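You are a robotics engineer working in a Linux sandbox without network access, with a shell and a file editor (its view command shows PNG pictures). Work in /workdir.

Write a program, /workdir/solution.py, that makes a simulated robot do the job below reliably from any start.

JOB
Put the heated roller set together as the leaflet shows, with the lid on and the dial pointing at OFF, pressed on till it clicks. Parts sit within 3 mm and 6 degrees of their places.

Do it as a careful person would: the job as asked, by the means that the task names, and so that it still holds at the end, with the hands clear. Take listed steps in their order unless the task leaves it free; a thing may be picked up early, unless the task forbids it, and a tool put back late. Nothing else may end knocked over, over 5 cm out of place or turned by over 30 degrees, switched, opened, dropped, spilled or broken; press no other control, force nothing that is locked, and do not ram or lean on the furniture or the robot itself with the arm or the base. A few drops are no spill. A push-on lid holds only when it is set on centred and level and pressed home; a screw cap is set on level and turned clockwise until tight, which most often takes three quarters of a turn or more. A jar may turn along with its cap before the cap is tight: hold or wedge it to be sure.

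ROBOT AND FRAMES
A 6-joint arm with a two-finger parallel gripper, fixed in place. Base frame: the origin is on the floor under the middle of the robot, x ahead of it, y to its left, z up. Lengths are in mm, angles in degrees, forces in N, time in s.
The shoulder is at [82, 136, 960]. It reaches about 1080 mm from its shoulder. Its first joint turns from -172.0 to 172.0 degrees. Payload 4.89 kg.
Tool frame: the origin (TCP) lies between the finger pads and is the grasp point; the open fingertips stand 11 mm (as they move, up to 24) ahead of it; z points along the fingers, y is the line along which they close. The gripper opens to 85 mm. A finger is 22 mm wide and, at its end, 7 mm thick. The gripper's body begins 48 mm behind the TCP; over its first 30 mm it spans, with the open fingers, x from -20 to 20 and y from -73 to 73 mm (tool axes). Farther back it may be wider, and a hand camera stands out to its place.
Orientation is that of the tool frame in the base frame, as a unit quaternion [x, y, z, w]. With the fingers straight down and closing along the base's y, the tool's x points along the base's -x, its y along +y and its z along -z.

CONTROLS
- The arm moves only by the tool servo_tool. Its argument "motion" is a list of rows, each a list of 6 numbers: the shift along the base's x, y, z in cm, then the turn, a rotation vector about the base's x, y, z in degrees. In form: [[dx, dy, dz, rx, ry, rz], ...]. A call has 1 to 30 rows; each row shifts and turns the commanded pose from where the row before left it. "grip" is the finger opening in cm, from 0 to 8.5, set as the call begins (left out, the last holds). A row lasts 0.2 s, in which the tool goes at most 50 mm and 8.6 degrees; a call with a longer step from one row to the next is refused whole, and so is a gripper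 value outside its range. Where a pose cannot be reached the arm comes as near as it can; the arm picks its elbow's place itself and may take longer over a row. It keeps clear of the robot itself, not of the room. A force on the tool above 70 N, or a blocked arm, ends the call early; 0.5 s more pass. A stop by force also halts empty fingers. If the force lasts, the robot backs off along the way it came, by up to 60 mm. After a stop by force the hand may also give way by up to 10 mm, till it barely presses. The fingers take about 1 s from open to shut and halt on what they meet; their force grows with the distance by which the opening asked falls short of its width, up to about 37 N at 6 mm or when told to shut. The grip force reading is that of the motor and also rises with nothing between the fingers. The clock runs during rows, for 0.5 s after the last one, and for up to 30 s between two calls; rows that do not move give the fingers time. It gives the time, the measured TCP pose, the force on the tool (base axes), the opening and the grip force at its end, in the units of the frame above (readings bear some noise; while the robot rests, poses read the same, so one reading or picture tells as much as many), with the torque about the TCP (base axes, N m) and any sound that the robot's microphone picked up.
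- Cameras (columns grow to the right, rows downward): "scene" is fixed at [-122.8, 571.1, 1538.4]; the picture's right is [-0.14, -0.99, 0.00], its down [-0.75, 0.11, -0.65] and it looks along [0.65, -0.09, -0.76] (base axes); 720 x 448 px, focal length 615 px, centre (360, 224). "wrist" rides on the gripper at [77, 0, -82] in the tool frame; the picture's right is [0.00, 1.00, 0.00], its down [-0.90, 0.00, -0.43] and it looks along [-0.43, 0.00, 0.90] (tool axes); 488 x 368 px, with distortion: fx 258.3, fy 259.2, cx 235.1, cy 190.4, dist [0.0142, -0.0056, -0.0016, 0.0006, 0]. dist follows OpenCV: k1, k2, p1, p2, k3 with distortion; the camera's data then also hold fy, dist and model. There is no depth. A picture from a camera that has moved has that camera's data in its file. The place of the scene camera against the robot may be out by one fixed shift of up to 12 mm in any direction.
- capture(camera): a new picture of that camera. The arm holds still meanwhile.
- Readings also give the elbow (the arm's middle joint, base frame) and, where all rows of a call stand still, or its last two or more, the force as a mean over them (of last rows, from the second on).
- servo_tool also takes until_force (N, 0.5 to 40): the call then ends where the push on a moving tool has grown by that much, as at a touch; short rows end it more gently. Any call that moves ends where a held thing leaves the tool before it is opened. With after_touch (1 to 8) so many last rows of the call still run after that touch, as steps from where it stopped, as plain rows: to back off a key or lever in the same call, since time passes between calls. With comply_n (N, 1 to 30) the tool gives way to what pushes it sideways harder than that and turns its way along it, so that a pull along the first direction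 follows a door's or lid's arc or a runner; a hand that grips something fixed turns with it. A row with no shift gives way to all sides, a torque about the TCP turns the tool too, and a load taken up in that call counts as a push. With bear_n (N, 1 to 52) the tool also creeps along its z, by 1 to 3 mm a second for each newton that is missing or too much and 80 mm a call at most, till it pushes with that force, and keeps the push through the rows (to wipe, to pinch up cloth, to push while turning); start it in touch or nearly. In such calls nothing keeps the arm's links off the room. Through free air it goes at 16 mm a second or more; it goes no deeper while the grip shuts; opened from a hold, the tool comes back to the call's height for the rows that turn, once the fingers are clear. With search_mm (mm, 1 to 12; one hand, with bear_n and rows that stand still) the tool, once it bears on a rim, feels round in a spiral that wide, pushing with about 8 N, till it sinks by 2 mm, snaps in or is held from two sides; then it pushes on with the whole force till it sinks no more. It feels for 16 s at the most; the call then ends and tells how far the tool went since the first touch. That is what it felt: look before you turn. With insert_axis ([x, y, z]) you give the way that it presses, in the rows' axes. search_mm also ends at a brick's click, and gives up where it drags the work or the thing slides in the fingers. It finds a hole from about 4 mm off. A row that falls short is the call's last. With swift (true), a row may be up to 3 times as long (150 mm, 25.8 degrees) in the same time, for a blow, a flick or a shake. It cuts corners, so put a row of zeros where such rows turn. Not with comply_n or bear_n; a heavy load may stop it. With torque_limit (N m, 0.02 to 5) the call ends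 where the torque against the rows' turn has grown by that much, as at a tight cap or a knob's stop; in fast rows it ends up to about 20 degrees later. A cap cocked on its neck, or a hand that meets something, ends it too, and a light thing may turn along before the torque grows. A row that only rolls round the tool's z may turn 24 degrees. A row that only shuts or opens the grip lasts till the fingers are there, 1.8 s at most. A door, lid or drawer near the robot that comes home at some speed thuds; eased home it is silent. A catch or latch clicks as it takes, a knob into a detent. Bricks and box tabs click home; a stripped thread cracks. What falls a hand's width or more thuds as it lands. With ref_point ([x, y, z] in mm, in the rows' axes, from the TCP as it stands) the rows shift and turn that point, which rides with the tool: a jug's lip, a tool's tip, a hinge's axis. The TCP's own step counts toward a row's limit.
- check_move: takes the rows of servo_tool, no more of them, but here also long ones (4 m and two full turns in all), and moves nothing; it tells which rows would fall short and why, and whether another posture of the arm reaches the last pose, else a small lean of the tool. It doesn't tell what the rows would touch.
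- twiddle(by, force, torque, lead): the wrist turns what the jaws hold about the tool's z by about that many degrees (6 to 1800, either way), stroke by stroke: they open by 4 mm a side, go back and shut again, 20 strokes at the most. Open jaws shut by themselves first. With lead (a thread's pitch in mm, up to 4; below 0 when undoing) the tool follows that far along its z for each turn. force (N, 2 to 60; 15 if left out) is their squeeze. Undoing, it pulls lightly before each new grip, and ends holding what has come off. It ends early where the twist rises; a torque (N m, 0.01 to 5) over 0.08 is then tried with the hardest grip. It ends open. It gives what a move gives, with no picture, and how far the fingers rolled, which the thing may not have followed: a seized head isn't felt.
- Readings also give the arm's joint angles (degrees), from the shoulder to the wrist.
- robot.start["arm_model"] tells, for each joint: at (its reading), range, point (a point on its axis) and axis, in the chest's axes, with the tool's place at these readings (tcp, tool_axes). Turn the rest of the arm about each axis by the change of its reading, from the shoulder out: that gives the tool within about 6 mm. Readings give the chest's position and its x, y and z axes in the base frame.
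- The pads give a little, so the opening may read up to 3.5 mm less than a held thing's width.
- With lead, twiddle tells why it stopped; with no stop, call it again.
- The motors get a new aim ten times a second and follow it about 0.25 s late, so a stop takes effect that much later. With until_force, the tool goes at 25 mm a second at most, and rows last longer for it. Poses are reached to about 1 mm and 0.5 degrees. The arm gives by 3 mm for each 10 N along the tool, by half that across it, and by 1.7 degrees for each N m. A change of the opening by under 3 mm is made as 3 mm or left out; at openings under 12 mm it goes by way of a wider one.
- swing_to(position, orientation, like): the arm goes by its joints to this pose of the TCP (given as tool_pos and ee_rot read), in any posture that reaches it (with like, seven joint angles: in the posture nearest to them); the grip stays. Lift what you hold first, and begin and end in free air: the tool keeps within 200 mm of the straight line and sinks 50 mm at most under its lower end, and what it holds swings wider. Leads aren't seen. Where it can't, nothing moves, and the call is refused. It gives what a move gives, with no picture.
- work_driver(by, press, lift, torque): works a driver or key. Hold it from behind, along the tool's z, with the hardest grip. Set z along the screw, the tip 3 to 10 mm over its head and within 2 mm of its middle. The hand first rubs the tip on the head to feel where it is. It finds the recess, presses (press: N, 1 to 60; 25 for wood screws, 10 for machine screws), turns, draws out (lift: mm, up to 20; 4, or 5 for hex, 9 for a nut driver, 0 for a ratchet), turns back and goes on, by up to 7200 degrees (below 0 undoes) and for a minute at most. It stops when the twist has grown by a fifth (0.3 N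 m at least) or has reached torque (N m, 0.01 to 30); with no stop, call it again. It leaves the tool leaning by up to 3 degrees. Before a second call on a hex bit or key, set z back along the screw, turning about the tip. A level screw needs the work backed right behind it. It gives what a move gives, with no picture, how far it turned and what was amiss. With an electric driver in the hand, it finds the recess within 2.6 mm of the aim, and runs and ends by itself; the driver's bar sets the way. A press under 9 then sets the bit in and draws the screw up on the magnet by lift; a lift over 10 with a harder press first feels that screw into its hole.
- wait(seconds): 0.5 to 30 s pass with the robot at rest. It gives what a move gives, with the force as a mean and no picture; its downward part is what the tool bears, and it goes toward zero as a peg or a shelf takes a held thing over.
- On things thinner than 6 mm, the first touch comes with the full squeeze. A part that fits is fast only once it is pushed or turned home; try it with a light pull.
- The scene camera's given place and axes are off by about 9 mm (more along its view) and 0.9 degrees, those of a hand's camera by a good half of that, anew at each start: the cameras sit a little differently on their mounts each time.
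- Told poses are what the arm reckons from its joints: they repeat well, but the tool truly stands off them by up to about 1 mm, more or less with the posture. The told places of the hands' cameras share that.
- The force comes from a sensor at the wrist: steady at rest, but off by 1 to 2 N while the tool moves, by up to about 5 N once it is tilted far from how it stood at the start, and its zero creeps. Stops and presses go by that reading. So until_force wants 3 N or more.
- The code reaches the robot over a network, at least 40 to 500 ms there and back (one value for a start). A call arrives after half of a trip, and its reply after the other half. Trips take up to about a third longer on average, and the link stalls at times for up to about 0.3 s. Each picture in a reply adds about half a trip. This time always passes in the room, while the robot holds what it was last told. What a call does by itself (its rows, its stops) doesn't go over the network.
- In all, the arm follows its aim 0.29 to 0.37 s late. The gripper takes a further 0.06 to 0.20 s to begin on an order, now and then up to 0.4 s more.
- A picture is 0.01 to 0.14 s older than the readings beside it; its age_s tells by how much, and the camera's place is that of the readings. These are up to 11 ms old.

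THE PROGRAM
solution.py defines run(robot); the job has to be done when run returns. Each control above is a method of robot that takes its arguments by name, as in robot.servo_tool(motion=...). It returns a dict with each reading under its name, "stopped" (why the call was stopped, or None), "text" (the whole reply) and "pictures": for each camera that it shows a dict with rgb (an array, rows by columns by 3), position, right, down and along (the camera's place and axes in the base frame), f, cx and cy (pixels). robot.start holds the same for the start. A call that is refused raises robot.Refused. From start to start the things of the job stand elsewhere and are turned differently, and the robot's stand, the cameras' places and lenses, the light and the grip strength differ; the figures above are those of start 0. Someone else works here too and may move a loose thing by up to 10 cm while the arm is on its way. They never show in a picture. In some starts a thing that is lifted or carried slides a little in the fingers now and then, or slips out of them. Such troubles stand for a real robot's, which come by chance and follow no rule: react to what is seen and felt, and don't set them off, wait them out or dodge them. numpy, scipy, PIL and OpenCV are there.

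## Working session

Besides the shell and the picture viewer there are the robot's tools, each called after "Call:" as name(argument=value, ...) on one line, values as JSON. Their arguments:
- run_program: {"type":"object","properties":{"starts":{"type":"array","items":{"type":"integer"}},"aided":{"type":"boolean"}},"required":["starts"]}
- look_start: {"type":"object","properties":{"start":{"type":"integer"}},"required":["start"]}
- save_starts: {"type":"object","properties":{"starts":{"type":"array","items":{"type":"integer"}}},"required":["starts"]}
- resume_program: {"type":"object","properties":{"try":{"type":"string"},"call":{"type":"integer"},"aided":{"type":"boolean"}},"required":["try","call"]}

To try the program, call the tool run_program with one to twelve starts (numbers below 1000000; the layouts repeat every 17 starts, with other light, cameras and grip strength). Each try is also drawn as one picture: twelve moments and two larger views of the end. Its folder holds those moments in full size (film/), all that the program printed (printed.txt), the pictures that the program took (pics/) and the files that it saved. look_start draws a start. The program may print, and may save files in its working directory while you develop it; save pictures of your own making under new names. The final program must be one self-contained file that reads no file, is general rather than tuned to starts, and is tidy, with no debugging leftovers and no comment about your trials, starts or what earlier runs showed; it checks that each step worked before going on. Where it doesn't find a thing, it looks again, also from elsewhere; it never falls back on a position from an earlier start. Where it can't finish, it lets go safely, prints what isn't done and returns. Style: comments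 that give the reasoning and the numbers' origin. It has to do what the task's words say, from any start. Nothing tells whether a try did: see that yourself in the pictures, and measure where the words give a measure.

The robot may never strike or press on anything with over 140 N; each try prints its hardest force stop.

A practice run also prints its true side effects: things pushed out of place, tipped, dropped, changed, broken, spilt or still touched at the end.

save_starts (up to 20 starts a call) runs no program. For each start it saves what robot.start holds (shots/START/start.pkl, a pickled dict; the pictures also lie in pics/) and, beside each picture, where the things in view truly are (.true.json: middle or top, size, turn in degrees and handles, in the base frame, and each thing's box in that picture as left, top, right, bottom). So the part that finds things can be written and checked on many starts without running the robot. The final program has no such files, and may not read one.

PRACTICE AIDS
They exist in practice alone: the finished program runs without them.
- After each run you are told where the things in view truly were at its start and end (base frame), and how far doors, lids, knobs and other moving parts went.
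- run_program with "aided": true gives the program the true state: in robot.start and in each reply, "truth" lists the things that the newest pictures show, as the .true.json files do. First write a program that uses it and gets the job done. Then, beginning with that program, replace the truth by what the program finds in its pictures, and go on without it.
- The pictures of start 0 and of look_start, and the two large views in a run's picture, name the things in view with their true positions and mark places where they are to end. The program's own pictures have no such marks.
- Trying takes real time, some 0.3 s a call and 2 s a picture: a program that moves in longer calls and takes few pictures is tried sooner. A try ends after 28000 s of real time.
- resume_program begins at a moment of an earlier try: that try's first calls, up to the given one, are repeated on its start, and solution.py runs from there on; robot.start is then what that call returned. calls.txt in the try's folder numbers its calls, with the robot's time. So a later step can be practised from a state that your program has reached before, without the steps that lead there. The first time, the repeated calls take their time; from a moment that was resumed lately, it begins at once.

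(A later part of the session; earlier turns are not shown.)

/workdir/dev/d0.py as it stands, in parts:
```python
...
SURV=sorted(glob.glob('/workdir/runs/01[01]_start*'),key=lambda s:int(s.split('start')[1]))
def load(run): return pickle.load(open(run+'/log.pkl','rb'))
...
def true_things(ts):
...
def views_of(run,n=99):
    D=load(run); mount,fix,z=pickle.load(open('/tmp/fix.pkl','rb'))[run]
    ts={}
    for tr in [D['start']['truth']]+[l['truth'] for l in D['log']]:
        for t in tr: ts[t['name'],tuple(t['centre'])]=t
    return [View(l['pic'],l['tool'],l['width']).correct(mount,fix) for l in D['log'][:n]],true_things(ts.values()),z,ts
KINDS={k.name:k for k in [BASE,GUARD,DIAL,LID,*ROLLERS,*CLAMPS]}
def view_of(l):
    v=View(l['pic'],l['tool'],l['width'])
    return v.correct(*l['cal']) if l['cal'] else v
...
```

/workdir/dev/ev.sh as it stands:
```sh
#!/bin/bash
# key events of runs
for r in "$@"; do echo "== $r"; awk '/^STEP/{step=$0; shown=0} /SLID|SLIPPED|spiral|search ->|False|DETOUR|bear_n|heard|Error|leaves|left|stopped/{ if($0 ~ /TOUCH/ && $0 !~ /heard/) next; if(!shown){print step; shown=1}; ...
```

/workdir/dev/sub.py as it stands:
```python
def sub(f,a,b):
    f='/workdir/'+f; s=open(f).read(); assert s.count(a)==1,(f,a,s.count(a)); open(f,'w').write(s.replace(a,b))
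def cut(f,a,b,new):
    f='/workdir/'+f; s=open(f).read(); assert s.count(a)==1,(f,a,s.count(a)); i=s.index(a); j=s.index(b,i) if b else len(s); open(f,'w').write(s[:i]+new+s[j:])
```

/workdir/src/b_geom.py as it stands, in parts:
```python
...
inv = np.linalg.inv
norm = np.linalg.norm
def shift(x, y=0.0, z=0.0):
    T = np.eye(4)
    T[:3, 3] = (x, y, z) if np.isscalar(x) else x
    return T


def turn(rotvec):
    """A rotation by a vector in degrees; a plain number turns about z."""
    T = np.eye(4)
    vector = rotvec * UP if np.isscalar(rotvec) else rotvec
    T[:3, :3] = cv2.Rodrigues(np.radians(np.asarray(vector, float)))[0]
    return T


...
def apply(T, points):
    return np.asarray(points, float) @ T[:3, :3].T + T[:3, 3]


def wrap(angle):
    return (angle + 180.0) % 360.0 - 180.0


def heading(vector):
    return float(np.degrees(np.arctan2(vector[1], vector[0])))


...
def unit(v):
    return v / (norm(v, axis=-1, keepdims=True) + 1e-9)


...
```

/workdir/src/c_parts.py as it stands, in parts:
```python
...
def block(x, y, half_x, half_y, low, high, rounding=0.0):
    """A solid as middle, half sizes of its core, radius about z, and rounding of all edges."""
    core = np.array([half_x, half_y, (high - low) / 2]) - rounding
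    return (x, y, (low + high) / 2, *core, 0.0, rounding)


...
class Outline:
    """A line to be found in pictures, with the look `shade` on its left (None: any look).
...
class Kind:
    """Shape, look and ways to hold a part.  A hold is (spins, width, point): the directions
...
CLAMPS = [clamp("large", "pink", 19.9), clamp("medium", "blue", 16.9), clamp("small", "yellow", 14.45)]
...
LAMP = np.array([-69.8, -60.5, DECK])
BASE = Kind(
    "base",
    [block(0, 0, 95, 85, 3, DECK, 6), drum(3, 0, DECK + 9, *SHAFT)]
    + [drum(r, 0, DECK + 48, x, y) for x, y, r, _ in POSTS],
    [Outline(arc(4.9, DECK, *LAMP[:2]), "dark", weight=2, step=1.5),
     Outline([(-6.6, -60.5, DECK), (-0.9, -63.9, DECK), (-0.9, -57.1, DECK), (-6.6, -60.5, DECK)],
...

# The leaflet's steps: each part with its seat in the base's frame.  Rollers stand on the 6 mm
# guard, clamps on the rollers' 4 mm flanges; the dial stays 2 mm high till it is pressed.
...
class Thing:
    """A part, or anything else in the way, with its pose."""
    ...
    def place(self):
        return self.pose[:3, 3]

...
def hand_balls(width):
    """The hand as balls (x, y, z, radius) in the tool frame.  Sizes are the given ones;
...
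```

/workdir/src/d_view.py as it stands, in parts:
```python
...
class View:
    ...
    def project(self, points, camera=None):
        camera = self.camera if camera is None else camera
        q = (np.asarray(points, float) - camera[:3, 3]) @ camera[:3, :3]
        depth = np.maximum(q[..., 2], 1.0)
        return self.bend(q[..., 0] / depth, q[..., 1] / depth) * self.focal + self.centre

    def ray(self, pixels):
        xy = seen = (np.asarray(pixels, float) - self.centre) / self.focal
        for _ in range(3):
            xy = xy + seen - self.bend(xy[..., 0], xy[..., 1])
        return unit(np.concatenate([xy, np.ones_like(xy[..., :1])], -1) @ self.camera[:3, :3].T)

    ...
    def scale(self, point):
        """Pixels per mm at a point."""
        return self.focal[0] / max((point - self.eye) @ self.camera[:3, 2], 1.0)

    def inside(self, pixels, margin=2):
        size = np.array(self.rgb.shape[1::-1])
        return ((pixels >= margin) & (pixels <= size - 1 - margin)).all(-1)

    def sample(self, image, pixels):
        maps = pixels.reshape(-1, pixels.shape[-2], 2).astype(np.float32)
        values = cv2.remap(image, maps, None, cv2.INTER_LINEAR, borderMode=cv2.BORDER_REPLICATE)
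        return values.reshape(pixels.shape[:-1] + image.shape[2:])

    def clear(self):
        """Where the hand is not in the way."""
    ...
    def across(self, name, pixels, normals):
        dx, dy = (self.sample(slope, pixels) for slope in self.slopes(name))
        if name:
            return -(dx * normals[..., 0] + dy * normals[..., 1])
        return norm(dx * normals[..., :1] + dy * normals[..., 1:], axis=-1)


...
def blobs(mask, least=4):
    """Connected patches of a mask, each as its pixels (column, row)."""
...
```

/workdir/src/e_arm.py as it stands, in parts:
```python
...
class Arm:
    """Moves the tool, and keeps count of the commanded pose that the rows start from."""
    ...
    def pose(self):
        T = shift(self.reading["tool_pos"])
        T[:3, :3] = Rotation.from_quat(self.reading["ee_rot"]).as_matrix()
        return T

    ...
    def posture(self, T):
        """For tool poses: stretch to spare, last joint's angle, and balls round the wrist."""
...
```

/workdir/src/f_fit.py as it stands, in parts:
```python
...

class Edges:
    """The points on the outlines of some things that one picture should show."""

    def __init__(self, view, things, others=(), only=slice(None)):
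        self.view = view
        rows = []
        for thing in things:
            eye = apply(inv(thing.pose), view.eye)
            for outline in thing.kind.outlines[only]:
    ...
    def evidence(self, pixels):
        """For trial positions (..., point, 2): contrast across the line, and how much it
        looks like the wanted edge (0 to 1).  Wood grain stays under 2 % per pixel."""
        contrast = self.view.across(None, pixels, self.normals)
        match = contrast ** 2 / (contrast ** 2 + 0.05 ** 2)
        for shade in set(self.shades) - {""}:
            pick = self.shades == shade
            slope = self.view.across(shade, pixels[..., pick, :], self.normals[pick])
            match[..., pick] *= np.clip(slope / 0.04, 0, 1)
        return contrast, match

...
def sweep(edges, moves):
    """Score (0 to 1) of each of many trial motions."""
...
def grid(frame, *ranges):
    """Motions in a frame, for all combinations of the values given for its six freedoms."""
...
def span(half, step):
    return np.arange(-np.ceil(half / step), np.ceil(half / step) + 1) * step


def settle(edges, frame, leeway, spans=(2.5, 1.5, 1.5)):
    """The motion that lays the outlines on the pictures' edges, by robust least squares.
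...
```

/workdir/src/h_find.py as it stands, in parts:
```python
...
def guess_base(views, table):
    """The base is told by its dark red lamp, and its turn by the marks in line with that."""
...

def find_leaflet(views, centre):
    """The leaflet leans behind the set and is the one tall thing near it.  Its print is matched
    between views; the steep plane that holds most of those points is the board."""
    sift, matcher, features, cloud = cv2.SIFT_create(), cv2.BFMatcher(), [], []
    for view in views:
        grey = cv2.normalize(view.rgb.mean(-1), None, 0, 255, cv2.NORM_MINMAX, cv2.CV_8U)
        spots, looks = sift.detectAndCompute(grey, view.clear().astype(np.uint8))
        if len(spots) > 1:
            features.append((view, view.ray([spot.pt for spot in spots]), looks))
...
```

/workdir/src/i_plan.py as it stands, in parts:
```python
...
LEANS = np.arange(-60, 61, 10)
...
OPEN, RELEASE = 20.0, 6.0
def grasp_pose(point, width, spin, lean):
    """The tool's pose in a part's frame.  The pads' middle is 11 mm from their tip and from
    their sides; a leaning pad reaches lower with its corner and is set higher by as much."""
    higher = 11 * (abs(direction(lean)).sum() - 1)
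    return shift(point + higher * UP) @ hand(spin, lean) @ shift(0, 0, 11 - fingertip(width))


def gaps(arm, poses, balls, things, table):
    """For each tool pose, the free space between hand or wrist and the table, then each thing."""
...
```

View /tmp/m.png

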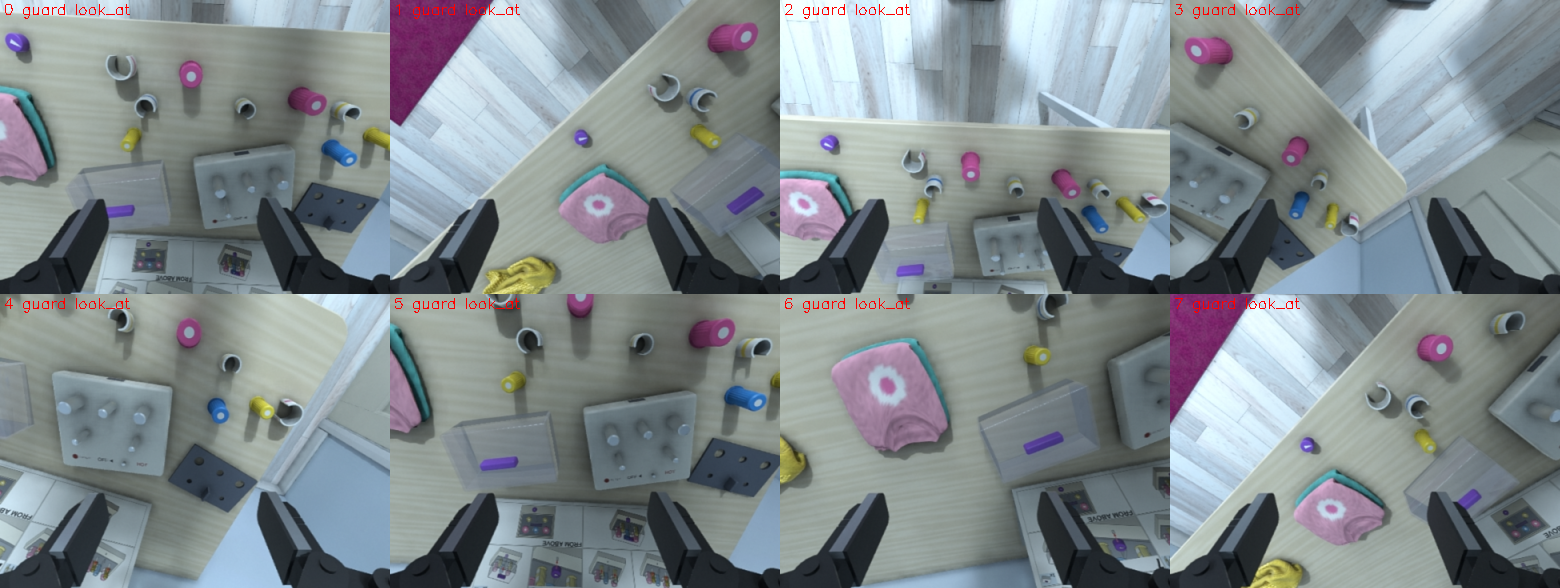

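View /tmp/m2.png

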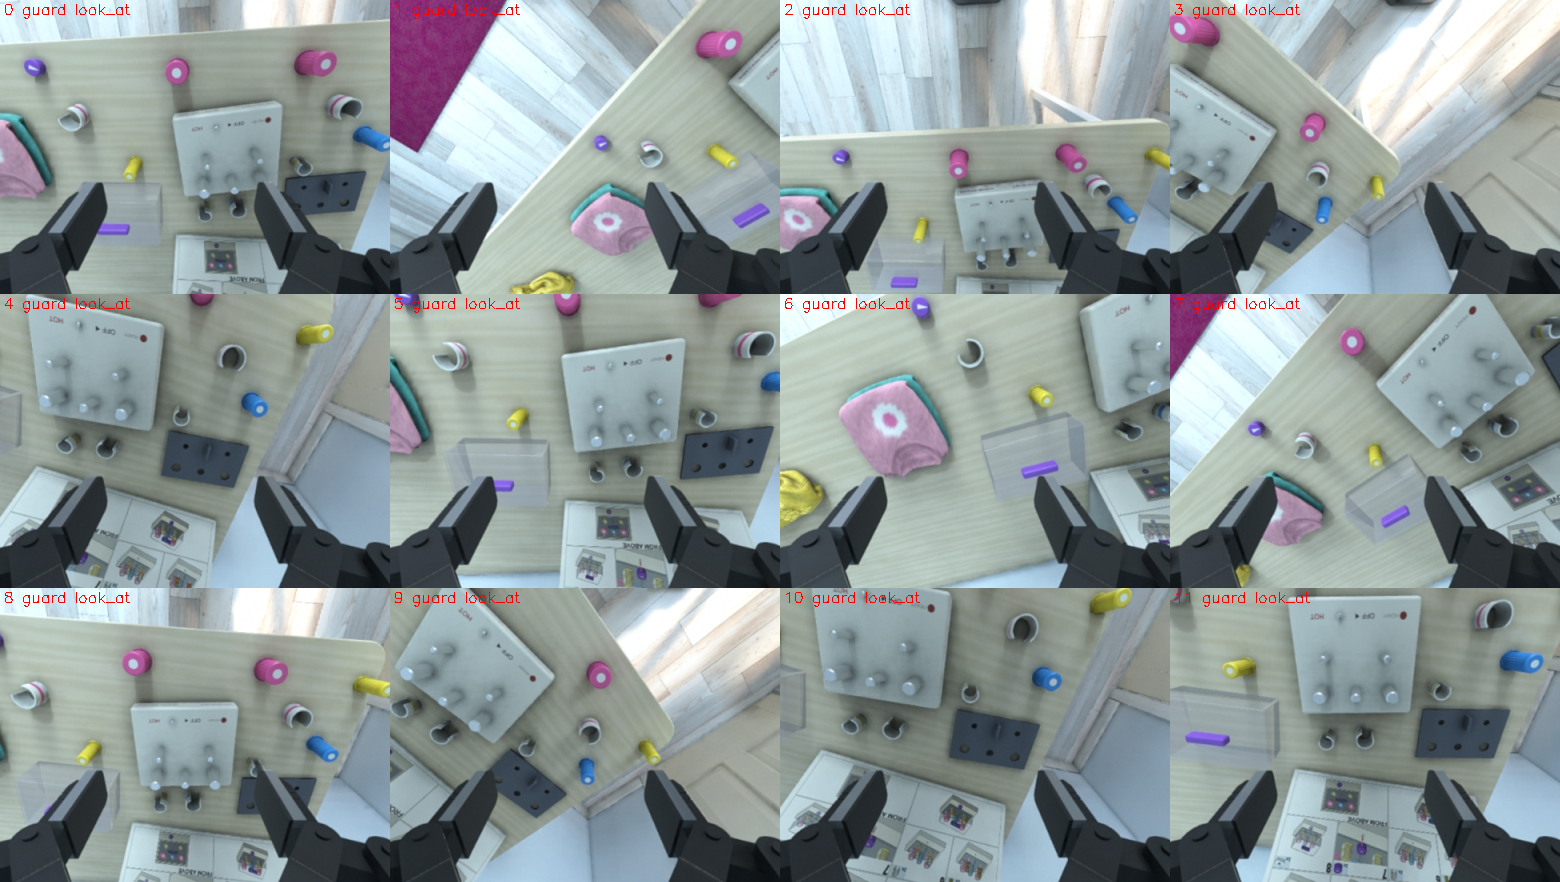

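```bash
cd /workdir && cat > /tmp/a.py <<'E'
exec(open('/workdir/dev/d0.py').read())
L=load('runs/015_start6')['log']; cal=L[-1]['cal']
for l in L[:7]:
    l['cal']=cal; v=view_of(l); b=[t for t in true_things(l['truth']) if t.kind is BASE]
    if b:
        p=v.project(apply(b[0].pose,LAMP))
        if v.inside(p): print(p,v.scale(b[0].place),v.rgb[int(p[1]+.5),int(p[0]+.5)],v.hsv[int(p[1]+.5),int(p[0]+.5)],v.rgb[int(p[1]+.5)-10,int(p[0]+.5)],len(list(guess_base([v],740))))
        red = (abs(wrap(v.hsv[..., 0])) < 22) & (v.hsv[..., 1] > 0.3)
        print('  ',[len(px)/v.scale(b[0].place)**2 for px in blobs(red,3) if norm(px.mean(0)-p)<10])
L=load('runs/015_start10')['log']
print([(n,p[:3,3],p[:3,2]) for n,p in L[-1]['things'] if n=='leaflet'],[t for l in L for t in l['truth'] if 'leaflet' in t['name']][:1])
E
python /tmp/a.py; sed -n '/^STEP 6/,$p' runs/015_start11/notes.txt | cut -c1-200; W=170 dev/ev.sh runs/015_start{1,7,8,9,12}
```

```text
[268.44 276.38] 0.5681597789143715 [49. 32. 34.] [352.94   0.35   0.19] [103. 118. 124.] 0
   [np.float64(9.293520960843813)]
   []
[264.77 338.06] 0.4870992615866026 [52. 43. 47.] [333.33   0.17   0.2 ] [112. 128. 135.] 0
   []
   []
[ 93.83 202.8 ] 0.646592168973556 [69. 38. 42.] [352.26   0.45   0.27] [127. 145. 153.] 0
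   [np.float64(23.918785220313637)]
[270.58 232.95] 0.6206994754413778 [49. 28. 30.] [354.29   0.43   0.19] [ 98. 113. 119.] 1
   [np.float64(18.169178152952377)]
[458.94 175.86] 0.7028941115614943 [55. 30. 32.] [355.2    0.45   0.22] [ 99. 114. 119.] 0
   [np.float64(20.240451214200064)]
[('leaflet', array([467.05, 455.75, 739.96]), array([-0.44, -0.51,  0.74]))] [{'name': 'leaflet', 'centre': [728.0, 837.0, 873.0], 'size': [420.0, 193.0, 265.0], 'yaw': -52.0, 'tilt': 0, 'foot_top_z': [740.0, 1005.0]}]
STEP 6 large clamp #168 t333
== runs/015_start1
STEP 1 medium roller #42 t101
    #61 t148 [631.0, 670.2, 841.8] F [0.0, 0.4, 0.0] w 28.0  ['the tool went since the first touch: [0.2, 1.0, -0.3]', ' 2: it sank and bears again, or is held from two s
  spiral -> 
STEP 4 medium clamp #110 t234
    plan cost 30 w 34 spin 62 lean 30 roll 103 spare 10 DETOUR (487.0 531.0 740.0 y-120.0 t0.0)
    plan cost 29 w 34 spin 62 lean 30 roll 106 spare 15 DETOUR (487.0 531.0 740.0 y-120.0 t0.0)
STEP 5 large clamp #158 t342
    grip SLID foot [ 1.3 -0.4 -1.1] rot [0.2 0.5 1.2] err [-0.8  0.7  1.2] yaw -0.1 truetilt 0
    #177 t381 [596.1, 710.8, 829.4] F [-0.9, -0.6, 0.6] w 39.5  ['the tool went since the first touch: [0.2, -0.8, -50.1]', ' 2: it sank and bears again, or is held from 
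  spiral -> 
STEP 11 dial #300 t615
    grip SLID foot [ 0.5  0.2 -1.2] rot [ 0.  -1.6  0.3] err [-1.   1.1  0.9] yaw -1.0 truetilt 0
    #321 t662 [564.4, 583.5, 809.0] F [-0.9, 0.0, 0.8] w 25.9  ['the tool went since the first touch: [-1.0, 0.0, -6.6]', ' 2: it sank and bears again, or is held from tw
  spiral -> 
    #337 t690 [565.0, 584.5, 819.7] F [-8.5, -7.3, 36.8] w 0.0 {} ['heard: snap']
== runs/015_start7
STEP 9 small clamp #236 t479
    grip SLID foot [ 2.8 -0.5 -2.6] rot [-0.   1.4  2.8] err [-1.3 -0.   1.7] yaw 0.3 truetilt 0
    #257 t524 [425.8, 664.2, 828.6] F [-0.2, 0.6, 1.2] w 29.2  ['the tool went since the first touch: [-0.7, -1.7, -50.4]', ' 2: it sank and bears again, or is held from 
  spiral -> 
STEP 11 dial #288 t581
    #309 t626 [430.3, 580.4, 808.0] F [-0.5, 0.0, 1.3] w 26.0  ['the tool went since the first touch: [-1.1, 0.3, -7.3]', ' 2: it sank and bears again, or is held from tw
  spiral -> 
    #323 t651 [429.0, 579.9, 819.2] F [-6.0, -5.8, 24.5] w 0.0 {} ['heard: snap']
== runs/015_start8
STEP 6 large clamp #168 t330
    grip SLID foot [ 0.5 -0.1  1.1] rot [-0.1  2.3  0.1] err [ 1.7  0.9 -1.9] yaw -1.6 truetilt 0
    #187 t384 [635.3, 643.7, 828.1] F [1.6, -1.8, 8.0] w 39.3  ['the tool went since the first touch: [0.5, 0.8, -0.8]']
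  spiral -> 
STEP 9 small clamp #238 t475
    grip SLID foot [ 0.3 -0.3 -0.7] rot [-0.1 -1.3  1.6] err [-0.3 -0.8  0.5] yaw -1.5 truetilt 0
STEP 11 dial #286 t572
    #321 t652 [532.9, 602.1, 818.3] F [-8.2, -6.8, 37.4] w 0.0 {} ['heard: snap']
== runs/015_start9
STEP 6 large clamp #182 t399
    grip SLID foot [ 0.9  0.4 -2.2] rot [ 0.2  1.2 -1.1] err [ 1.  -0.6 -1.7] yaw 1.3 truetilt 1
STEP 7 small roller #206 t451
  take -> False
  take -> False
STEP 8 small roller #242 t524
    grip SLID foot [ 0.3 -0.  -2. ] rot [0.1 0.3 0. ] err [ 0.4  0.3 -0.5] yaw -83.3 truetilt 0
STEP 11 dial #313 t682
    #346 t758 [504.7, 701.8, 819.2] F [-3.8, -5.1, 20.6] w 0.0 {} ['heard: snap']
== runs/015_start12
STEP 6 large clamp #166 t314
    grip SLID foot [ 0.6 -0.1 -3. ] rot [ 0.1  1.  -0.7] err [-0.  -0.3 -0.3] yaw -0.4 truetilt 1
STEP 9 small clamp #234 t442
    #253 t485 [500.8, 614.0, 828.3] F [-0.4, -0.4, 1.6] w 28.3  ['the tool went since the first touch: [-0.2, 0.3, -49.9]', ' 2: it sank and bears again, or is held from 
  spiral -> 
STEP 11 dial #284 t538
    #305 t582 [507.8, 530.3, 807.2] F [0.1, -0.3, 1.8] w 26.0  ['the tool went since the first touch: [-0.3, 1.0, 0.1]', ' 2: it sank and bears again, or is held from two
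  spiral -> 
    #320 t608 [506.9, 529.4, 818.8] F [-7.0, -6.1, 31.7] w 0.0 {} ['heard: snap']
```

```bash
cd /workdir && sed -n '/^STEP 7/,/^STEP 8/p' runs/015_start9/notes.txt | cut -c1-180 | head -24; cat > /tmp/a.py <<'E'
exec(open('/workdir/dev/d0.py').read())
D=load('runs/015_start11'); L=D['log']; l=L[-1]
class R: start=D['start']
arm=Arm(R)
vs=[]
for x in L[:7]: x['cal']=l['cal']; vs.append(view_of(x))
th=[Thing(KINDS[n],p) for n,p in l['things'] if n!='leaflet']
leaf=find_leaflet(vs,th[0].place); print(leaf.pose,leaf.kind.solids,[t for x in L for t in x['truth'] if 'leaflet' in t['name']][:1])
part=[t for t in th if t.kind is CLAMPS[0] and t.place[2]<750][0]; o=[t for t in th if t is not part]+[leaf]
print(part.pose,[t.kind.name for t in o])
for spins,w,pt in part.kind.holds:
    for spin in spins[::2]:
        s=''
        for lean in LEANS:
            T=(part.pose@grasp_pose(pt,w,spin,lean))[None]; sp,ro,_=arm.posture(T); g=gaps(arm,T,hand_balls(w+OPEN),o,740)[0]
            s+=' %4.0f/%3.0f%s'%(sp[0],g.min(),(['table']+[t.kind.name for t in o])[g.argmin()][:2])
        print(spin,'%4.0f'%ro[0],s)
E
python /tmp/a.py
```

```text
STEP 7 small roller #206 t451
    plan cost 5 w 23 spin 40 lean 0 roll 1 spare 98 
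  pic 48 #210 t459 take<f<do_step lag [-0.4 -0.2 -0. ]
    examine small roller 0.93 (755.1 445.8 739.7 y163.1 t0.0) moved [-0.2  0.1 -0. ] 1.0 err [ 0.1 -0.2 -0.3] yaw -149.9 truetilt 0
    measure lid 0.63 (791.5 569.6 739.7 y137.6 t0.0) moved [-0.3  0.5 -0. ] -0.0 err [ 0.5  0.6 -0.3] yaw 179.6 truetilt 0
    measure dial 0.98 (711.0 470.9 739.7 y-34.5 t0.0) moved [-0.2  0.1 -0. ] -0.5 err [-0.  -0.1  0.2] yaw -0.5 truetilt 0
    plan cost 5 w 23 spin 40 lean 0 roll 0 spare 98 
  take -> False
    plan cost 5 w 23 spin 40 lean 0 roll 0 spare 98 
  pic 49 #221 t482 take<f<do_step lag [0.1 0.4 0.8]
    examine small roller 0.03 (751.1 451.4 739.7 y163.1 t0.0) moved [-4.1  5.7 -0. ] 0.0 err [39.1 35.4 -0.3] yaw -150.9 truetilt 0
    measure lid 0.62 (791.4 569.6 739.7 y137.7 t0.0) moved [-0.3  0.5 -0. ] 0.0 err [ 0.4  0.6 -0.3] yaw 179.7 truetilt 0
    measure dial 0.98 (710.9 470.9 739.7 y-34.3 t0.0) moved [-0.3  0.1  0. ] -0.3 err [-0.1 -0.1  0.2] yaw -0.3 truetilt 0
    find small roller [(0.97, '(711.6 415.7 739.7 y169.5 t0.0)')]
  take -> False
    plan cost 5 w 23 spin 30 lean 0 roll 3 spare 151 
  pic 50 #224 t486 take<f<do_step lag [-0.2 -0.2  0.9]
    examine small roller 0.98 (711.5 415.7 739.7 y170.8 t0.0) moved [-0.1 -0.  -0. ] 1.3 err [-0.5 -0.3 -0.3] yaw -143.2 truetilt 0
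    measure lid 0.49 (793.6 571.9 739.7 y137.6 t0.0) moved [1.9 2.8 0. ] -0.1 err [ 2.6  2.9 -0.3] yaw 179.6 truetilt 0
    measure dial 0.94 (710.7 470.9 739.7 y-34.4 t0.0) moved [-0.4  0.  -0. ] -0.4 err [-0.3 -0.1  0.2] yaw -0.4 truetilt 0
    plan cost 5 w 23 spin 30 lean 0 roll 2 spare 151 
  pic 51 #231 t501 hold<take<f lag [0.  0.3 0.5]
    measure small roller 0.82 (711.7 415.9 739.7 y175.0 t0.0) moved [ 0.3 -0.  -0. ] 4.2 err [ 0.7 -0.1 -0.3] yaw -139.0 truetilt 0
    inhand 0.89 foot [-0.7 -0.1  1.7] rot [0.  0.9 0. ] H [ 0.1 -0.2 58.1] w 22.8
[[  0.82   0.29  -0.49 769.77]
 [ -0.57   0.42  -0.71 747.96]
 [  0.     0.86   0.51 739.5 ]
 [  0.     0.     0.     1.  ]] [[ 66.84 152.    -3.5  279.16 152.     4.5    0.     0.  ]] [{'name': 'leaflet', 'centre': [890.0, 786.0, 873.0], 'size': [420.0, 193.0, 265.0], 'yaw': -34.0, 'tilt': 0, 'foot_top_z': [740.0, 1005.0]}]
[[  0.61  -0.79   0.   600.68]
 [  0.79   0.61  -0.   870.4 ]
 [  0.     0.     1.   739.64]
 [  0.     0.     0.     1.  ]] ['base', 'small roller', 'small roller', 'lid', 'dial', 'small clamp', 'small clamp', 'guard', 'medium roller', 'large roller', 'large roller', 'medium clamp', 'leaflet']
242  -34    -8/-37la  -11/ -9le  -21/ -8le  -36/ -9le  -55/ -9le  -77/-11le -101/-15le -127/-17le -154/-24le -181/-19le -209/ -9le -237/ -5le -266/ -4le
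256  -49   -49/-17le  -51/-15le  -56/-12le  -64/-11le  -74/-12le  -87/-14le -101/-16le -117/-19le -134/-16le -151/-12le -170/ -9le -189/ -3le -210/ -1le
270  -70  -109/-20le -101/-26le  -97/-23le  -95/-20le  -95/-18le  -97/-17le -101/-18le -106/-15le -112/-10le -120/ -5le -128/ -3le -138/ -2le -148/ -1le
284  -97  -175/-25le -156/-29le -141/-24le -129/-26le -118/-23le -109/-19le -101/-14le  -95/ -7le  -91/ -1le  -89/ -1le  -89/  1le  -90/  1le  -94/  1le
298 -123  -234/-69le -208/-41le -184/-19le -161/-28le -140/-24le -119/-15le -101/ -3le  -85/  3le  -71/  4le  -60/  4le  -53/  4le  -51/  4le  -55/  4le
62  116  -266/-15ta -237/ -5le -209/ -9le -181/-19le -154/-24le -127/-17le -101/-15le  -77/-11le  -55/ -9le  -36/ -9le  -21/ -8le  -11/ -9le   -8/-37la
76   89  -210/-15ta -189/ -3le -170/ -9le -151/-12le -134/-16le -117/-19le -101/-16le  -87/-14le  -74/-12le  -64/-11le  -56/-12le  -51/-15le  -49/-17le
90   63  -148/-15ta -138/ -2le -128/ -3le -120/ -5le -112/-10le -106/-15le -101/-18le  -97/-17le  -95/-18le  -95/-20le  -97/-23le -101/-26le -109/-20le
104   44   -94/-15ta  -90/  1le  -89/  1le  -89/ -1le  -91/ -1le  -95/ -7le -101/-14le -109/-19le -118/-23le -129/-26le -141/-21le -156/-17le -175/-25le
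118   31   -55/-15ta  -51/  4le  -53/  4le  -60/  4le  -71/  4le  -85/  3le -101/ -3le -119/-15le -140/-24le -161/-22le -184/-19le -208/-41le -234/-69le
```

View /workdir/runs/015_start11/film/11_335s.png

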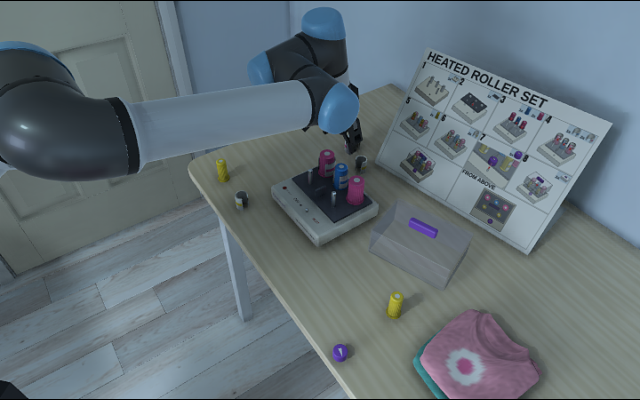

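```bash
cd /workdir && cat >> dev/d0.py <<'E'
def survey_of(run):
    """calibrated survey views, true things, table, truth dict"""
    if '/01' in run and run.split('/')[-1][:3] in('010','011'): return views_of('/workdir/'+run if run[0]!='/' else run,7)
    D=load(run); L=D['log']; ts={}
    for tr in [D['start'].get('truth') or []]+[l['truth'] or [] for l in L[:7]]:
        for t in tr: ts[t['name'],tuple(t['centre'])]=t
    for l in L[:7]: l['cal']=L[-1]['cal']
    return [view_of(l) for l in L[:7]],true_things(ts.values()),L[-1]['table'],ts
E
cat > /tmp/a.py <<'E'
exec(open('/workdir/dev/d0.py').read())
for run in SURV+sorted(glob.glob('runs/01[35]_start*')):
    vs,th,z,ts=survey_of(run); b=[t for t in th if t.kind is BASE][0]
    lf=find_leaflet(vs,b.place); t=[t for t in ts.values() if 'leaflet' in t['name']][0]
    T=shift(*t['centre'][:2],740)@turn(t['yaw'])
    if lf is None: print(run[-12:],None); continue
    P=inv(T)@lf.pose; s=lf.kind.solids[0]
    print(run[-12:],t['size'],'y %.0f nz %.2f yaw %.1f'%(P[1,3],P[2,2],heading(P[:3,0])),'ext',P[0,3]+s[0]-s[3],P[0,3]+s[0]+s[3],'base',apply(inv(T),b.place)[:2])
E
python /tmp/a.py | sed -E 's/([0-9]\.[0-9]{2})[0-9]+/\1/g'
```

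```text
s/011_start0 [420.0, 193.0, 265.0] y -100 nz 0.50 yaw -0.4 ext -230.42 291.79 base [ 111.18 -239.3 ]
s/010_start1 [420.0, 193.0, 265.0] y -99 nz 0.50 yaw 0.1 ext -271.60 203.82 base [-186.87 -276.14]
s/011_start2 [420.0, 193.0, 265.0] y -99 nz 0.49 yaw 0.7 ext -274.20 272.16 base [  59.88 -294.09]
s/011_start3 [420.0, 193.0, 265.0] y -100 nz 0.50 yaw 0.3 ext -241.21 253.99 base [  -1.1  -309.68]
s/011_start4 [420.0, 193.0, 265.0] y -97 nz 0.49 yaw -0.5 ext -254.56 240.24 base [-125.63 -262.49]
s/011_start5 [420.0, 193.0, 265.0] y -100 nz 0.50 yaw -0.0 ext -282.47 292.14 base [  48.99 -319.4 ]
s/011_start6 [420.0, 193.0, 265.0] y -99 nz 0.49 yaw 0.1 ext -244.47 257.80 base [ -93.77 -259.77]
s/011_start7 [420.0, 193.0, 265.0] y -99 nz 0.50 yaw -0.6 ext -282.76 247.46 base [-115.22 -327.37]
s/011_start8 [420.0, 193.0, 265.0] y -99 nz 0.50 yaw -0.3 ext -295.71 266.17 base [  -6.36 -310.42]
s/011_start9 [420.0, 193.0, 265.0] y -98 nz 0.50 yaw -0.2 ext -241.39 233.81 base [-143.36 -285.86]
/011_start10 [420.0, 193.0, 265.0] y -101 nz 0.51 yaw 0.3 ext -266.81 433.73 base [ 120.12 -340.04]
/011_start11 [420.0, 193.0, 265.0] y -98 nz 0.50 yaw -0.2 ext -216.11 213.88 base [-195.31 -296.99]
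/011_start13 [420.0, 193.0, 265.0] y -98 nz 0.49 yaw -0.3 ext -286.33 267.46 base [ -74.   -302.29]
/010_start16 [420.0, 193.0, 265.0] y -99 nz 0.50 yaw -0.5 ext -247.05 268.37 base [  79.77 -248.3 ]
s/013_start0 [420.0, 193.0, 265.0] y -101 nz 0.51 yaw -0.3 ext -230.15 289.83 base [ 111.18 -239.3 ]
s/013_start1 [420.0, 193.0, 265.0] y -99 nz 0.50 yaw 0.2 ext -220.84 209.15 base [-186.87 -276.14]
s/013_start2 [420.0, 193.0, 265.0] y -99 nz 0.50 yaw 0.4 ext -275.09 275.43 base [  59.88 -294.09]
s/013_start3 [420.0, 193.0, 265.0] y -100 nz 0.50 yaw 0.2 ext -242.89 251.75 base [  -1.1  -309.68]
s/013_start4 None
s/013_start5 [420.0, 193.0, 265.0] y -100 nz 0.51 yaw -0.1 ext -281.79 292.34 base [  48.99 -319.4 ]
s/015_start1 [420.0, 193.0, 265.0] y -98 nz 0.49 yaw -0.1 ext -242.89 199.21 base [-186.87 -276.14]
/015_start10 None
/015_start11 [420.0, 193.0, 265.0] y -98 nz 0.51 yaw -0.5 ext -290.71 267.59 base [-195.31 -296.99]
/015_start12 [420.0, 193.0, 265.0] y -99 nz 0.50 yaw -0.3 ext -274.37 268.83 base [ -17.5 -299.2]
s/015_start6 None
s/015_start7 None
s/015_start8 [420.0, 193.0, 265.0] y -98 nz 0.48 yaw -0.3 ext -285.95 271.81 base [  -6.36 -310.42]
s/015_start9 [420.0, 193.0, 265.0] y -99 nz 0.50 yaw -0.1 ext -298.45 266.58 base [-143.36 -285.86]
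```

```bash
cd /workdir && python - <<'E'
exec(open('/workdir/dev/sub.py').read())
sub('src/c_parts.py','''# The leaflet's steps''','''# The leaflet is an A3 board that leans back at 60 degrees; its frame lies in it, on its lower edge.
LEAFLET = Kind("leaflet", [block(0, 150, 212, 152, -8, 0.2)],
               [Outline([(-210, 0, 0), (210, 0, 0), (210, 297, 0), (-210, 297, 0), (-210, 0, 0)], None, step=6)])
LEAFLET_LEAN = turn([60, 0, 0])

# The leaflet's steps''')
cut('src/h_find.py',"def find_leaflet",None,'''def print_cloud(views, centre):
    """Points over the table whose look is matched between two views: mostly the leaflet's print."""
    sift, matcher, features, cloud = cv2.SIFT_create(contrastThreshold=0.02), cv2.BFMatcher(), [], []
    for view in views:
        grey = cv2.normalize(view.rgb.mean(-1), None, 0, 255, cv2.NORM_MINMAX, cv2.CV_8U)
        spots, looks = sift.detectAndCompute(grey, view.clear().astype(np.uint8))
        if len(spots) > 1:
            features.append((view, view.ray([spot.pt for spot in spots]), looks))
    for (a, rays_a, looks_a), (b, rays_b, looks_b) in itertools.combinations(features, 2):
        for first, second in matcher.knnMatch(looks_a, looks_b, k=2):
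            rays = np.column_stack([rays_a[first.queryIdx], -rays_b[first.trainIdx]])
            if first.distance < 0.85 * second.distance and norm(rays.sum(1)) > 0.12:
                runs, miss, *_ = np.linalg.lstsq(rays, b.eye - a.eye, rcond=None)
                point = a.eye + runs[0] * rays[:, 0]
                if miss.sum() < 2 ** 2 and 10 < point[2] - centre[2] < 270 and norm(point - centre) < 700:
                    cloud.append(point)
    return np.array(cloud).reshape(-1, 3)


def find_leaflet(views, base):
    """The leaflet is the one tall thing near the set.  Planes of its lean that hold many points
    of the print are tried in turn, till the board's outline is found in one."""
    cloud = print_cloud(views, base.place)
    trials = []
    for yaw in range(360):
        frame = shift(base.place) @ turn(float(yaw)) @ LEAFLET_LEAN
        points = apply(inv(frame), cloud)
        points = points[points[:, 2] < -80]   # the base stands clear of it, in front
        if len(points):
            on = abs(points[:, 2] - points[:, 2:]) < 3
            board = points[on[on.sum(1).argmax()]]
            # A heap of points on one part counts less than as many that are spread out.
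            patches = len(np.unique(np.round(board[:, :2] / 20), axis=0))
            x, _, depth = np.median(board, 0)
            trials.append((patches, yaw, frame @ shift(x, -depth * frame[2, 2] / frame[2, 1], depth)))
    tried = []
    for patches, yaw, pose in sorted(trials, key=lambda trial: -trial[0]):
        if patches < 6 or len(tried) > 4:
            break
        if all(abs(wrap(yaw - other)) > 6 for other in tried):
            tried.append(yaw)
            leaflet = Thing(LEAFLET, pose)
            found = fit_leaflet(leaflet, views)
            DBG.append((patches, round(found,2)))
            if found > 0.5:
                return leaflet
    return None


def fit_leaflet(leaflet, views):
    """Slides the board along its foot to where its sides show, then fits it."""
    level = lambda: leaflet.pose @ inv(LEAFLET_LEAN)
    trace = lambda: [Edges(view, [leaflet]) for view in views]
    # The sides are looked for apart from the foot, which shows wherever the board is.
    ticks = span(420, 1.0)
    lines = apply(leaflet.pose, np.stack(np.broadcast_arrays(ticks[:, None], np.arange(3.0, 297, 4), 0), -1))
    total, count = 0, 10
    for view in views:
        pixels = view.project(lines)
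        valid = view.inside(pixels) & (view.sample(view.clear().astype(np.float32), pixels) > 0.99)
        normals = unit(np.gradient(pixels, axis=1))[..., ::-1] * (-1, 1)
        contrast = view.across(None, pixels, normals)
        total = total + (valid * (contrast ** 2 / (contrast ** 2 + 0.05 ** 2) - 0.3)).sum(1)
    sides = ndimage.maximum_filter1d(total, 7)
    leaflet.pose = leaflet.pose @ shift(ticks[210 + (sides[:-420] + sides[420:]).argmax()], 0, 0)
    for spans in ((5, 3), (2.5, 1.5, 1.5)):
        move, found, _ = settle(trace(), level(), (5, 5, 0, 0, 0, 1.5), spans)
        leaflet.pose = move @ leaflet.pose
    return found
DBG=[]
''')
E
cat > dev/t_leaf.py <<'E'
exec(open('/workdir/dev/d0.py').read())
for run in SURV+sorted(glob.glob('runs/01[35]_start*')):
    vs,th,z,ts=survey_of(run); b=[t for t in th if t.kind is BASE][0]; DBG.clear(); t0=time.time()
    lf=find_leaflet(vs,b); t=[t for t in ts.values() if 'leaflet' in t['name']][0]
    T=shift(*t['centre'][:2],740)@turn(t['yaw'])
    print(run[-11:],[(a,float(b)) for a,b in DBG],None if lf is None else ((inv(T)@lf.pose)[:3,3],'%.1f'%heading((inv(T)@lf.pose)[:3,0])),'%.1fs'%(time.time()-t0))
E
python dev/t_leaf.py | sed 's/array//'
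```

```text
/011_start0 [(73, 0.61)] (([ -0.43, -97.45,  -0.  ]), '-1.6') 0.5s
/010_start1 [(42, 0.84)] (([  -1.3 , -100.74,   -0.  ]), '-0.3') 0.4s
/011_start2 [(77, 0.53)] (([ -2.36, -97.01,   0.  ]), '-1.3') 0.5s
/011_start3 [(51, 0.82)] (([  0.59, -94.02,   0.  ]), '0.4') 0.5s
/011_start4 [(71, 0.5)] (([  1.99, -96.72,   0.  ]), '0.7') 0.5s
/011_start5 [(38, 0.9)] (([   0.66, -101.27,   -0.  ]), '0.2') 0.4s
/011_start6 [(69, 0.62)] (([  2.11, -97.7 ,   0.  ]), '1.3') 0.4s
/011_start7 [(34, 0.66)] (([  2.05, -98.15,  -0.  ]), '1.0') 0.4s
/011_start8 [(54, 0.61)] (([  2.59, -98.98,   0.  ]), '1.6') 0.5s
/011_start9 [(72, 0.88)] (([  -0.49, -100.91,   -0.  ]), '-0.6') 0.5s
011_start10 [(27, 0.84)] (([   1.73, -101.56,   -0.  ]), '0.0') 0.4s
011_start11 [(59, 0.58)] (([  0.09, -93.61,   0.  ]), '0.5') 0.5s
011_start13 [(40, 0.88)] (([  0.3 , -99.88,  -0.  ]), '-0.4') 0.4s
010_start16 [(71, 0.84)] (([   0.6 , -101.22,   -0.  ]), '-0.3') 0.4s
/013_start0 [(41, 0.87)] (([   0.88, -101.53,   -0.  ]), '-0.2') 0.4s
/013_start1 [(47, 0.59)] (([ -0.07, -95.48,  -0.  ]), '1.4') 0.4s
/013_start2 [(60, 0.88)] (([   1.02, -101.49,   -0.  ]), '0.6') 0.5s
/013_start3 [(58, 0.83)] (([  0.74, -94.27,   0.  ]), '0.3') 0.5s
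/013_start4 [(25, 0.61)] (([ -1.65, -96.03,   0.  ]), '-2.1') 0.4s
/013_start5 [(36, 0.9)] (([   1.03, -101.55,   -0.  ]), '0.1') 0.4s
/015_start1 [(45, 0.83)] (([  -0.98, -100.61,   -0.  ]), '-0.2') 0.4s
015_start10 [(11, 0.2), (11, 0.24), (11, 0.48), (9, 0.9)] (([   2.17, -102.27,   -0.  ]), '0.1') 0.7s
015_start11 [(28, 0.7)] (([ -0.4 , -92.52,   0.  ]), '-0.4') 0.5s
015_start12 [(54, 0.87)] (([   0.56, -100.7 ,   -0.  ]), '-0.0') 0.4s
/015_start6 [(14, 0.6)] (([ -1.49, -96.44,   0.  ]), '-2.4') 0.5s
/015_start7 [(15, 0.87)] (([   0.26, -101.86,   -0.  ]), '-0.4') 0.4s
/015_start8 [(25, 0.84)] (([  0.17, -93.07,   0.  ]), '-0.5') 0.5s
/015_start9 [(54, 0.53)] (([  1.52, -97.63,   0.  ]), '1.0') 0.5s
```

```bash
cd /workdir && python - <<'E'
exec(open('/workdir/dev/sub.py').read())
cut('src/h_find.py',"    tried = []\n    for patches",None,'''    results = []
    for patches, yaw, pose in sorted(trials, key=lambda trial: -trial[0]):
        if patches > 5 and len(results) < 6 and all(abs(wrap(yaw - other[1])) > 6 for other in results):
            leaflet = Thing(LEAFLET, pose)
            results.append((fit_leaflet(leaflet, views), yaw, leaflet))
    DBG.extend((0,round(r[0],2)) for r in results)
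    found, _, leaflet = max(results, default=(0, 0, None))
    return leaflet if found > 0.65 else None


def fit_leaflet(leaflet, views):
    """Slides the board along its foot to where its sides show, then fits its outline."""
    ticks = span(420, 1.0)
    lines = apply(leaflet.pose, np.stack(np.broadcast_arrays(ticks[:, None], np.arange(3.0, 297, 4), 0), -1))
    total = 0
    for view in views:
        pixels = view.project(lines)
        valid = view.inside(pixels) & (view.sample(view.clear().astype(np.float32), pixels) > 0.99)
        contrast = view.across(None, pixels, unit(np.gradient(pixels, axis=1))[..., ::-1] * (-1, 1))
        total = total + (valid * (edginess(contrast) - 0.3)).sum(1)
    sides = ndimage.maximum_filter1d(total, 7)
    leaflet.pose = leaflet.pose @ shift(ticks[210 + (sides[:-420] + sides[420:]).argmax()], 0, 0)
    edges = [Edges(view, [leaflet]) for view in views]
    level = leaflet.pose @ inv(LEAFLET_LEAN)
    moves = grid(level, span(4, 2), span(7, 1.5), 0, 0, 0, span(2.5, 0.5))
    leaflet.pose = moves[sweep(edges, moves).argmax()] @ leaflet.pose
    move, found, _ = settle([Edges(view, [leaflet]) for view in views], level, (3, 3, 0, 0, 0, 1))
    leaflet.pose = move @ leaflet.pose
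    return found
DBG=[]
''')
sub('src/f_fit.py','''        looks like the wanted edge (0 to 1).  Wood grain stays under 2 % per pixel."""''','''        looks like the wanted edge (0 to 1)."""''')
sub('src/f_fit.py',"match = contrast ** 2 / (contrast ** 2 + 0.05 ** 2)","match = edginess(contrast)")
sub('src/f_fit.py',"class Edges:",'''def edginess(contrast):
    """From 0 for none to 1 for a clear edge.  Wood grain stays under 2 % per pixel."""
    return contrast ** 2 / (contrast ** 2 + 0.05 ** 2)


class Edges:''')
E
python dev/t_leaf.py | sed 's/array//; s/(0, //g; s/)//g'
```

```text
/011_start0 [0.8, 0.49, 0.44, 0.28, 0.24, 0.22] (([ -0.81, -94.08,   0.  ], '-0.2' 1.3s
/010_start1 [0.78, 0.46, 0.44, 0.35, 0.27, 0.29] (([  1.04, -92.65,   0.  ], '-0.2' 1.2s
/011_start2 [0.81, 0.54, 0.26, 0.3, 0.23, 0.24] (([ -0.59, -92.87,   0.  ], '0.5' 1.3s
/011_start3 [0.81, 0.41, 0.29, 0.4, 0.24, 0.29] (([  0.59, -94.02,   0.  ], '0.4' 1.3s
/011_start4 [0.79, 0.43, 0.49, 0.23, 0.28, 0.22] (([  1.33, -92.73,   0.  ], '-0.8' 1.3s
/011_start5 [0.69, 0.53, 0.46, 0.3, 0.2, 0.34] (([  0.03, -93.26,   0.  ], '0.1' 1.1s
/011_start6 [0.85, 0.54, 0.49, 0.28, 0.3, 0.28] (([  0.82, -93.49,   0.  ], '-0.2' 1.4s
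/011_start7 [0.87, 0.4, 0.43, 0.2, 0.28, 0.31] (([  0.86, -92.68,   0.  ], '-0.7' 1.3s
/011_start8 [0.85, 0.45, 0.48, 0.29, 0.32, 0.32] (([ -0.41, -93.65,   0.  ], '-0.3' 1.5s
/011_start9 [0.74, 0.39, 0.46, 0.33, 0.24, 0.24] (([  1.58, -92.53,   0.  ], '-0.8' 1.5s
011_start10 [0.72, 0.6, 0.41, 0.28, 0.29, 0.23] (([  0.55, -93.19,   0.  ], '-0.1' 1.5s
011_start11 [0.8, 0.4, 0.37, 0.28, 0.25, 0.31] (([  0.4, -92.3,   0. ], '-0.4' 1.6s
011_start13 [0.79, 0.38, 0.47, 0.26, 0.29, 0.22] (([  1.74, -90.81,   0.  ], '-0.5' 1.5s
010_start16 [0.76, 0.54, 0.43, 0.31, 0.31, 0.31] (([ -0.63, -92.36,   0.  ], '-0.2' 1.6s
/013_start0 [0.85, 0.33, 0.35, 0.23, 0.22, 0.25] (([ -0.37, -93.99,   0.  ], '-0.3' 1.4s
/013_start1 [0.83, 0.47, 0.5, 0.38, 0.35, 0.25] (([  1.91, -92.34,   0.  ], '-0.3' 1.4s
/013_start2 [0.75, 0.33, 0.44, 0.36, 0.31, 0.24] (([ -0.39, -92.62,   0.  ], '0.4' 1.4s
/013_start3 [0.83, 0.39, 0.37, 0.28, 0.28, 0.3] (([  0.73, -94.28,   0.  ], '0.3' 1.4s
/013_start4 [0.65, 0.24, 0.37, 0.51, 0.2, 0.26] (([  1.77, -92.77,   0.  ], '-0.7' 1.2s
/013_start5 [0.69, 0.34, 0.3, 0.36, 0.24, 0.29] (([  0.48, -93.49,   0.  ], '0.1' 1.3s
/015_start1 [0.78, 0.41, 0.45, 0.38, 0.33, 0.33] (([  1.59, -92.31,   0.  ], '-0.3' 1.3s
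015_start10 [0.23, 0.28, 0.7, 0.78, 0.23, 0.22] (([  1.51, -92.44,   0.  ], '-0.2' 1.1s
015_start11 [0.7, 0.37, 0.51, 0.35, 0.33, 0.28] (([ -0.41, -92.5 ,   0.  ], '-0.4' 1.3s
015_start12 [0.74, 0.31, 0.55, 0.3, 0.25, 0.29] (([  0.79, -92.77,   0.  ], '-0.1' 1.3s
/015_start6 [0.85, 0.2, 0.23, 0.29, 0.59, 0.25] (([  0.18, -92.66,   0.  ], '-0.4' 1.1s
/015_start7 [0.83, 0.31, 0.57, 0.25, 0.19, 0.29] (([  1.33, -92.12,   0.  ], '-0.5' 1.2s
/015_start8 [0.84, 0.66, 0.32, 0.52, 0.3, 0.4] (([  0.15, -93.1 ,   0.  ], '-0.5' 1.3s
/015_start9 [0.74, 0.53, 0.46, 0.36, 0.3, 0.26] (([  1.18, -92.6 ,   0.  ], '-0.7' 1.4s
```

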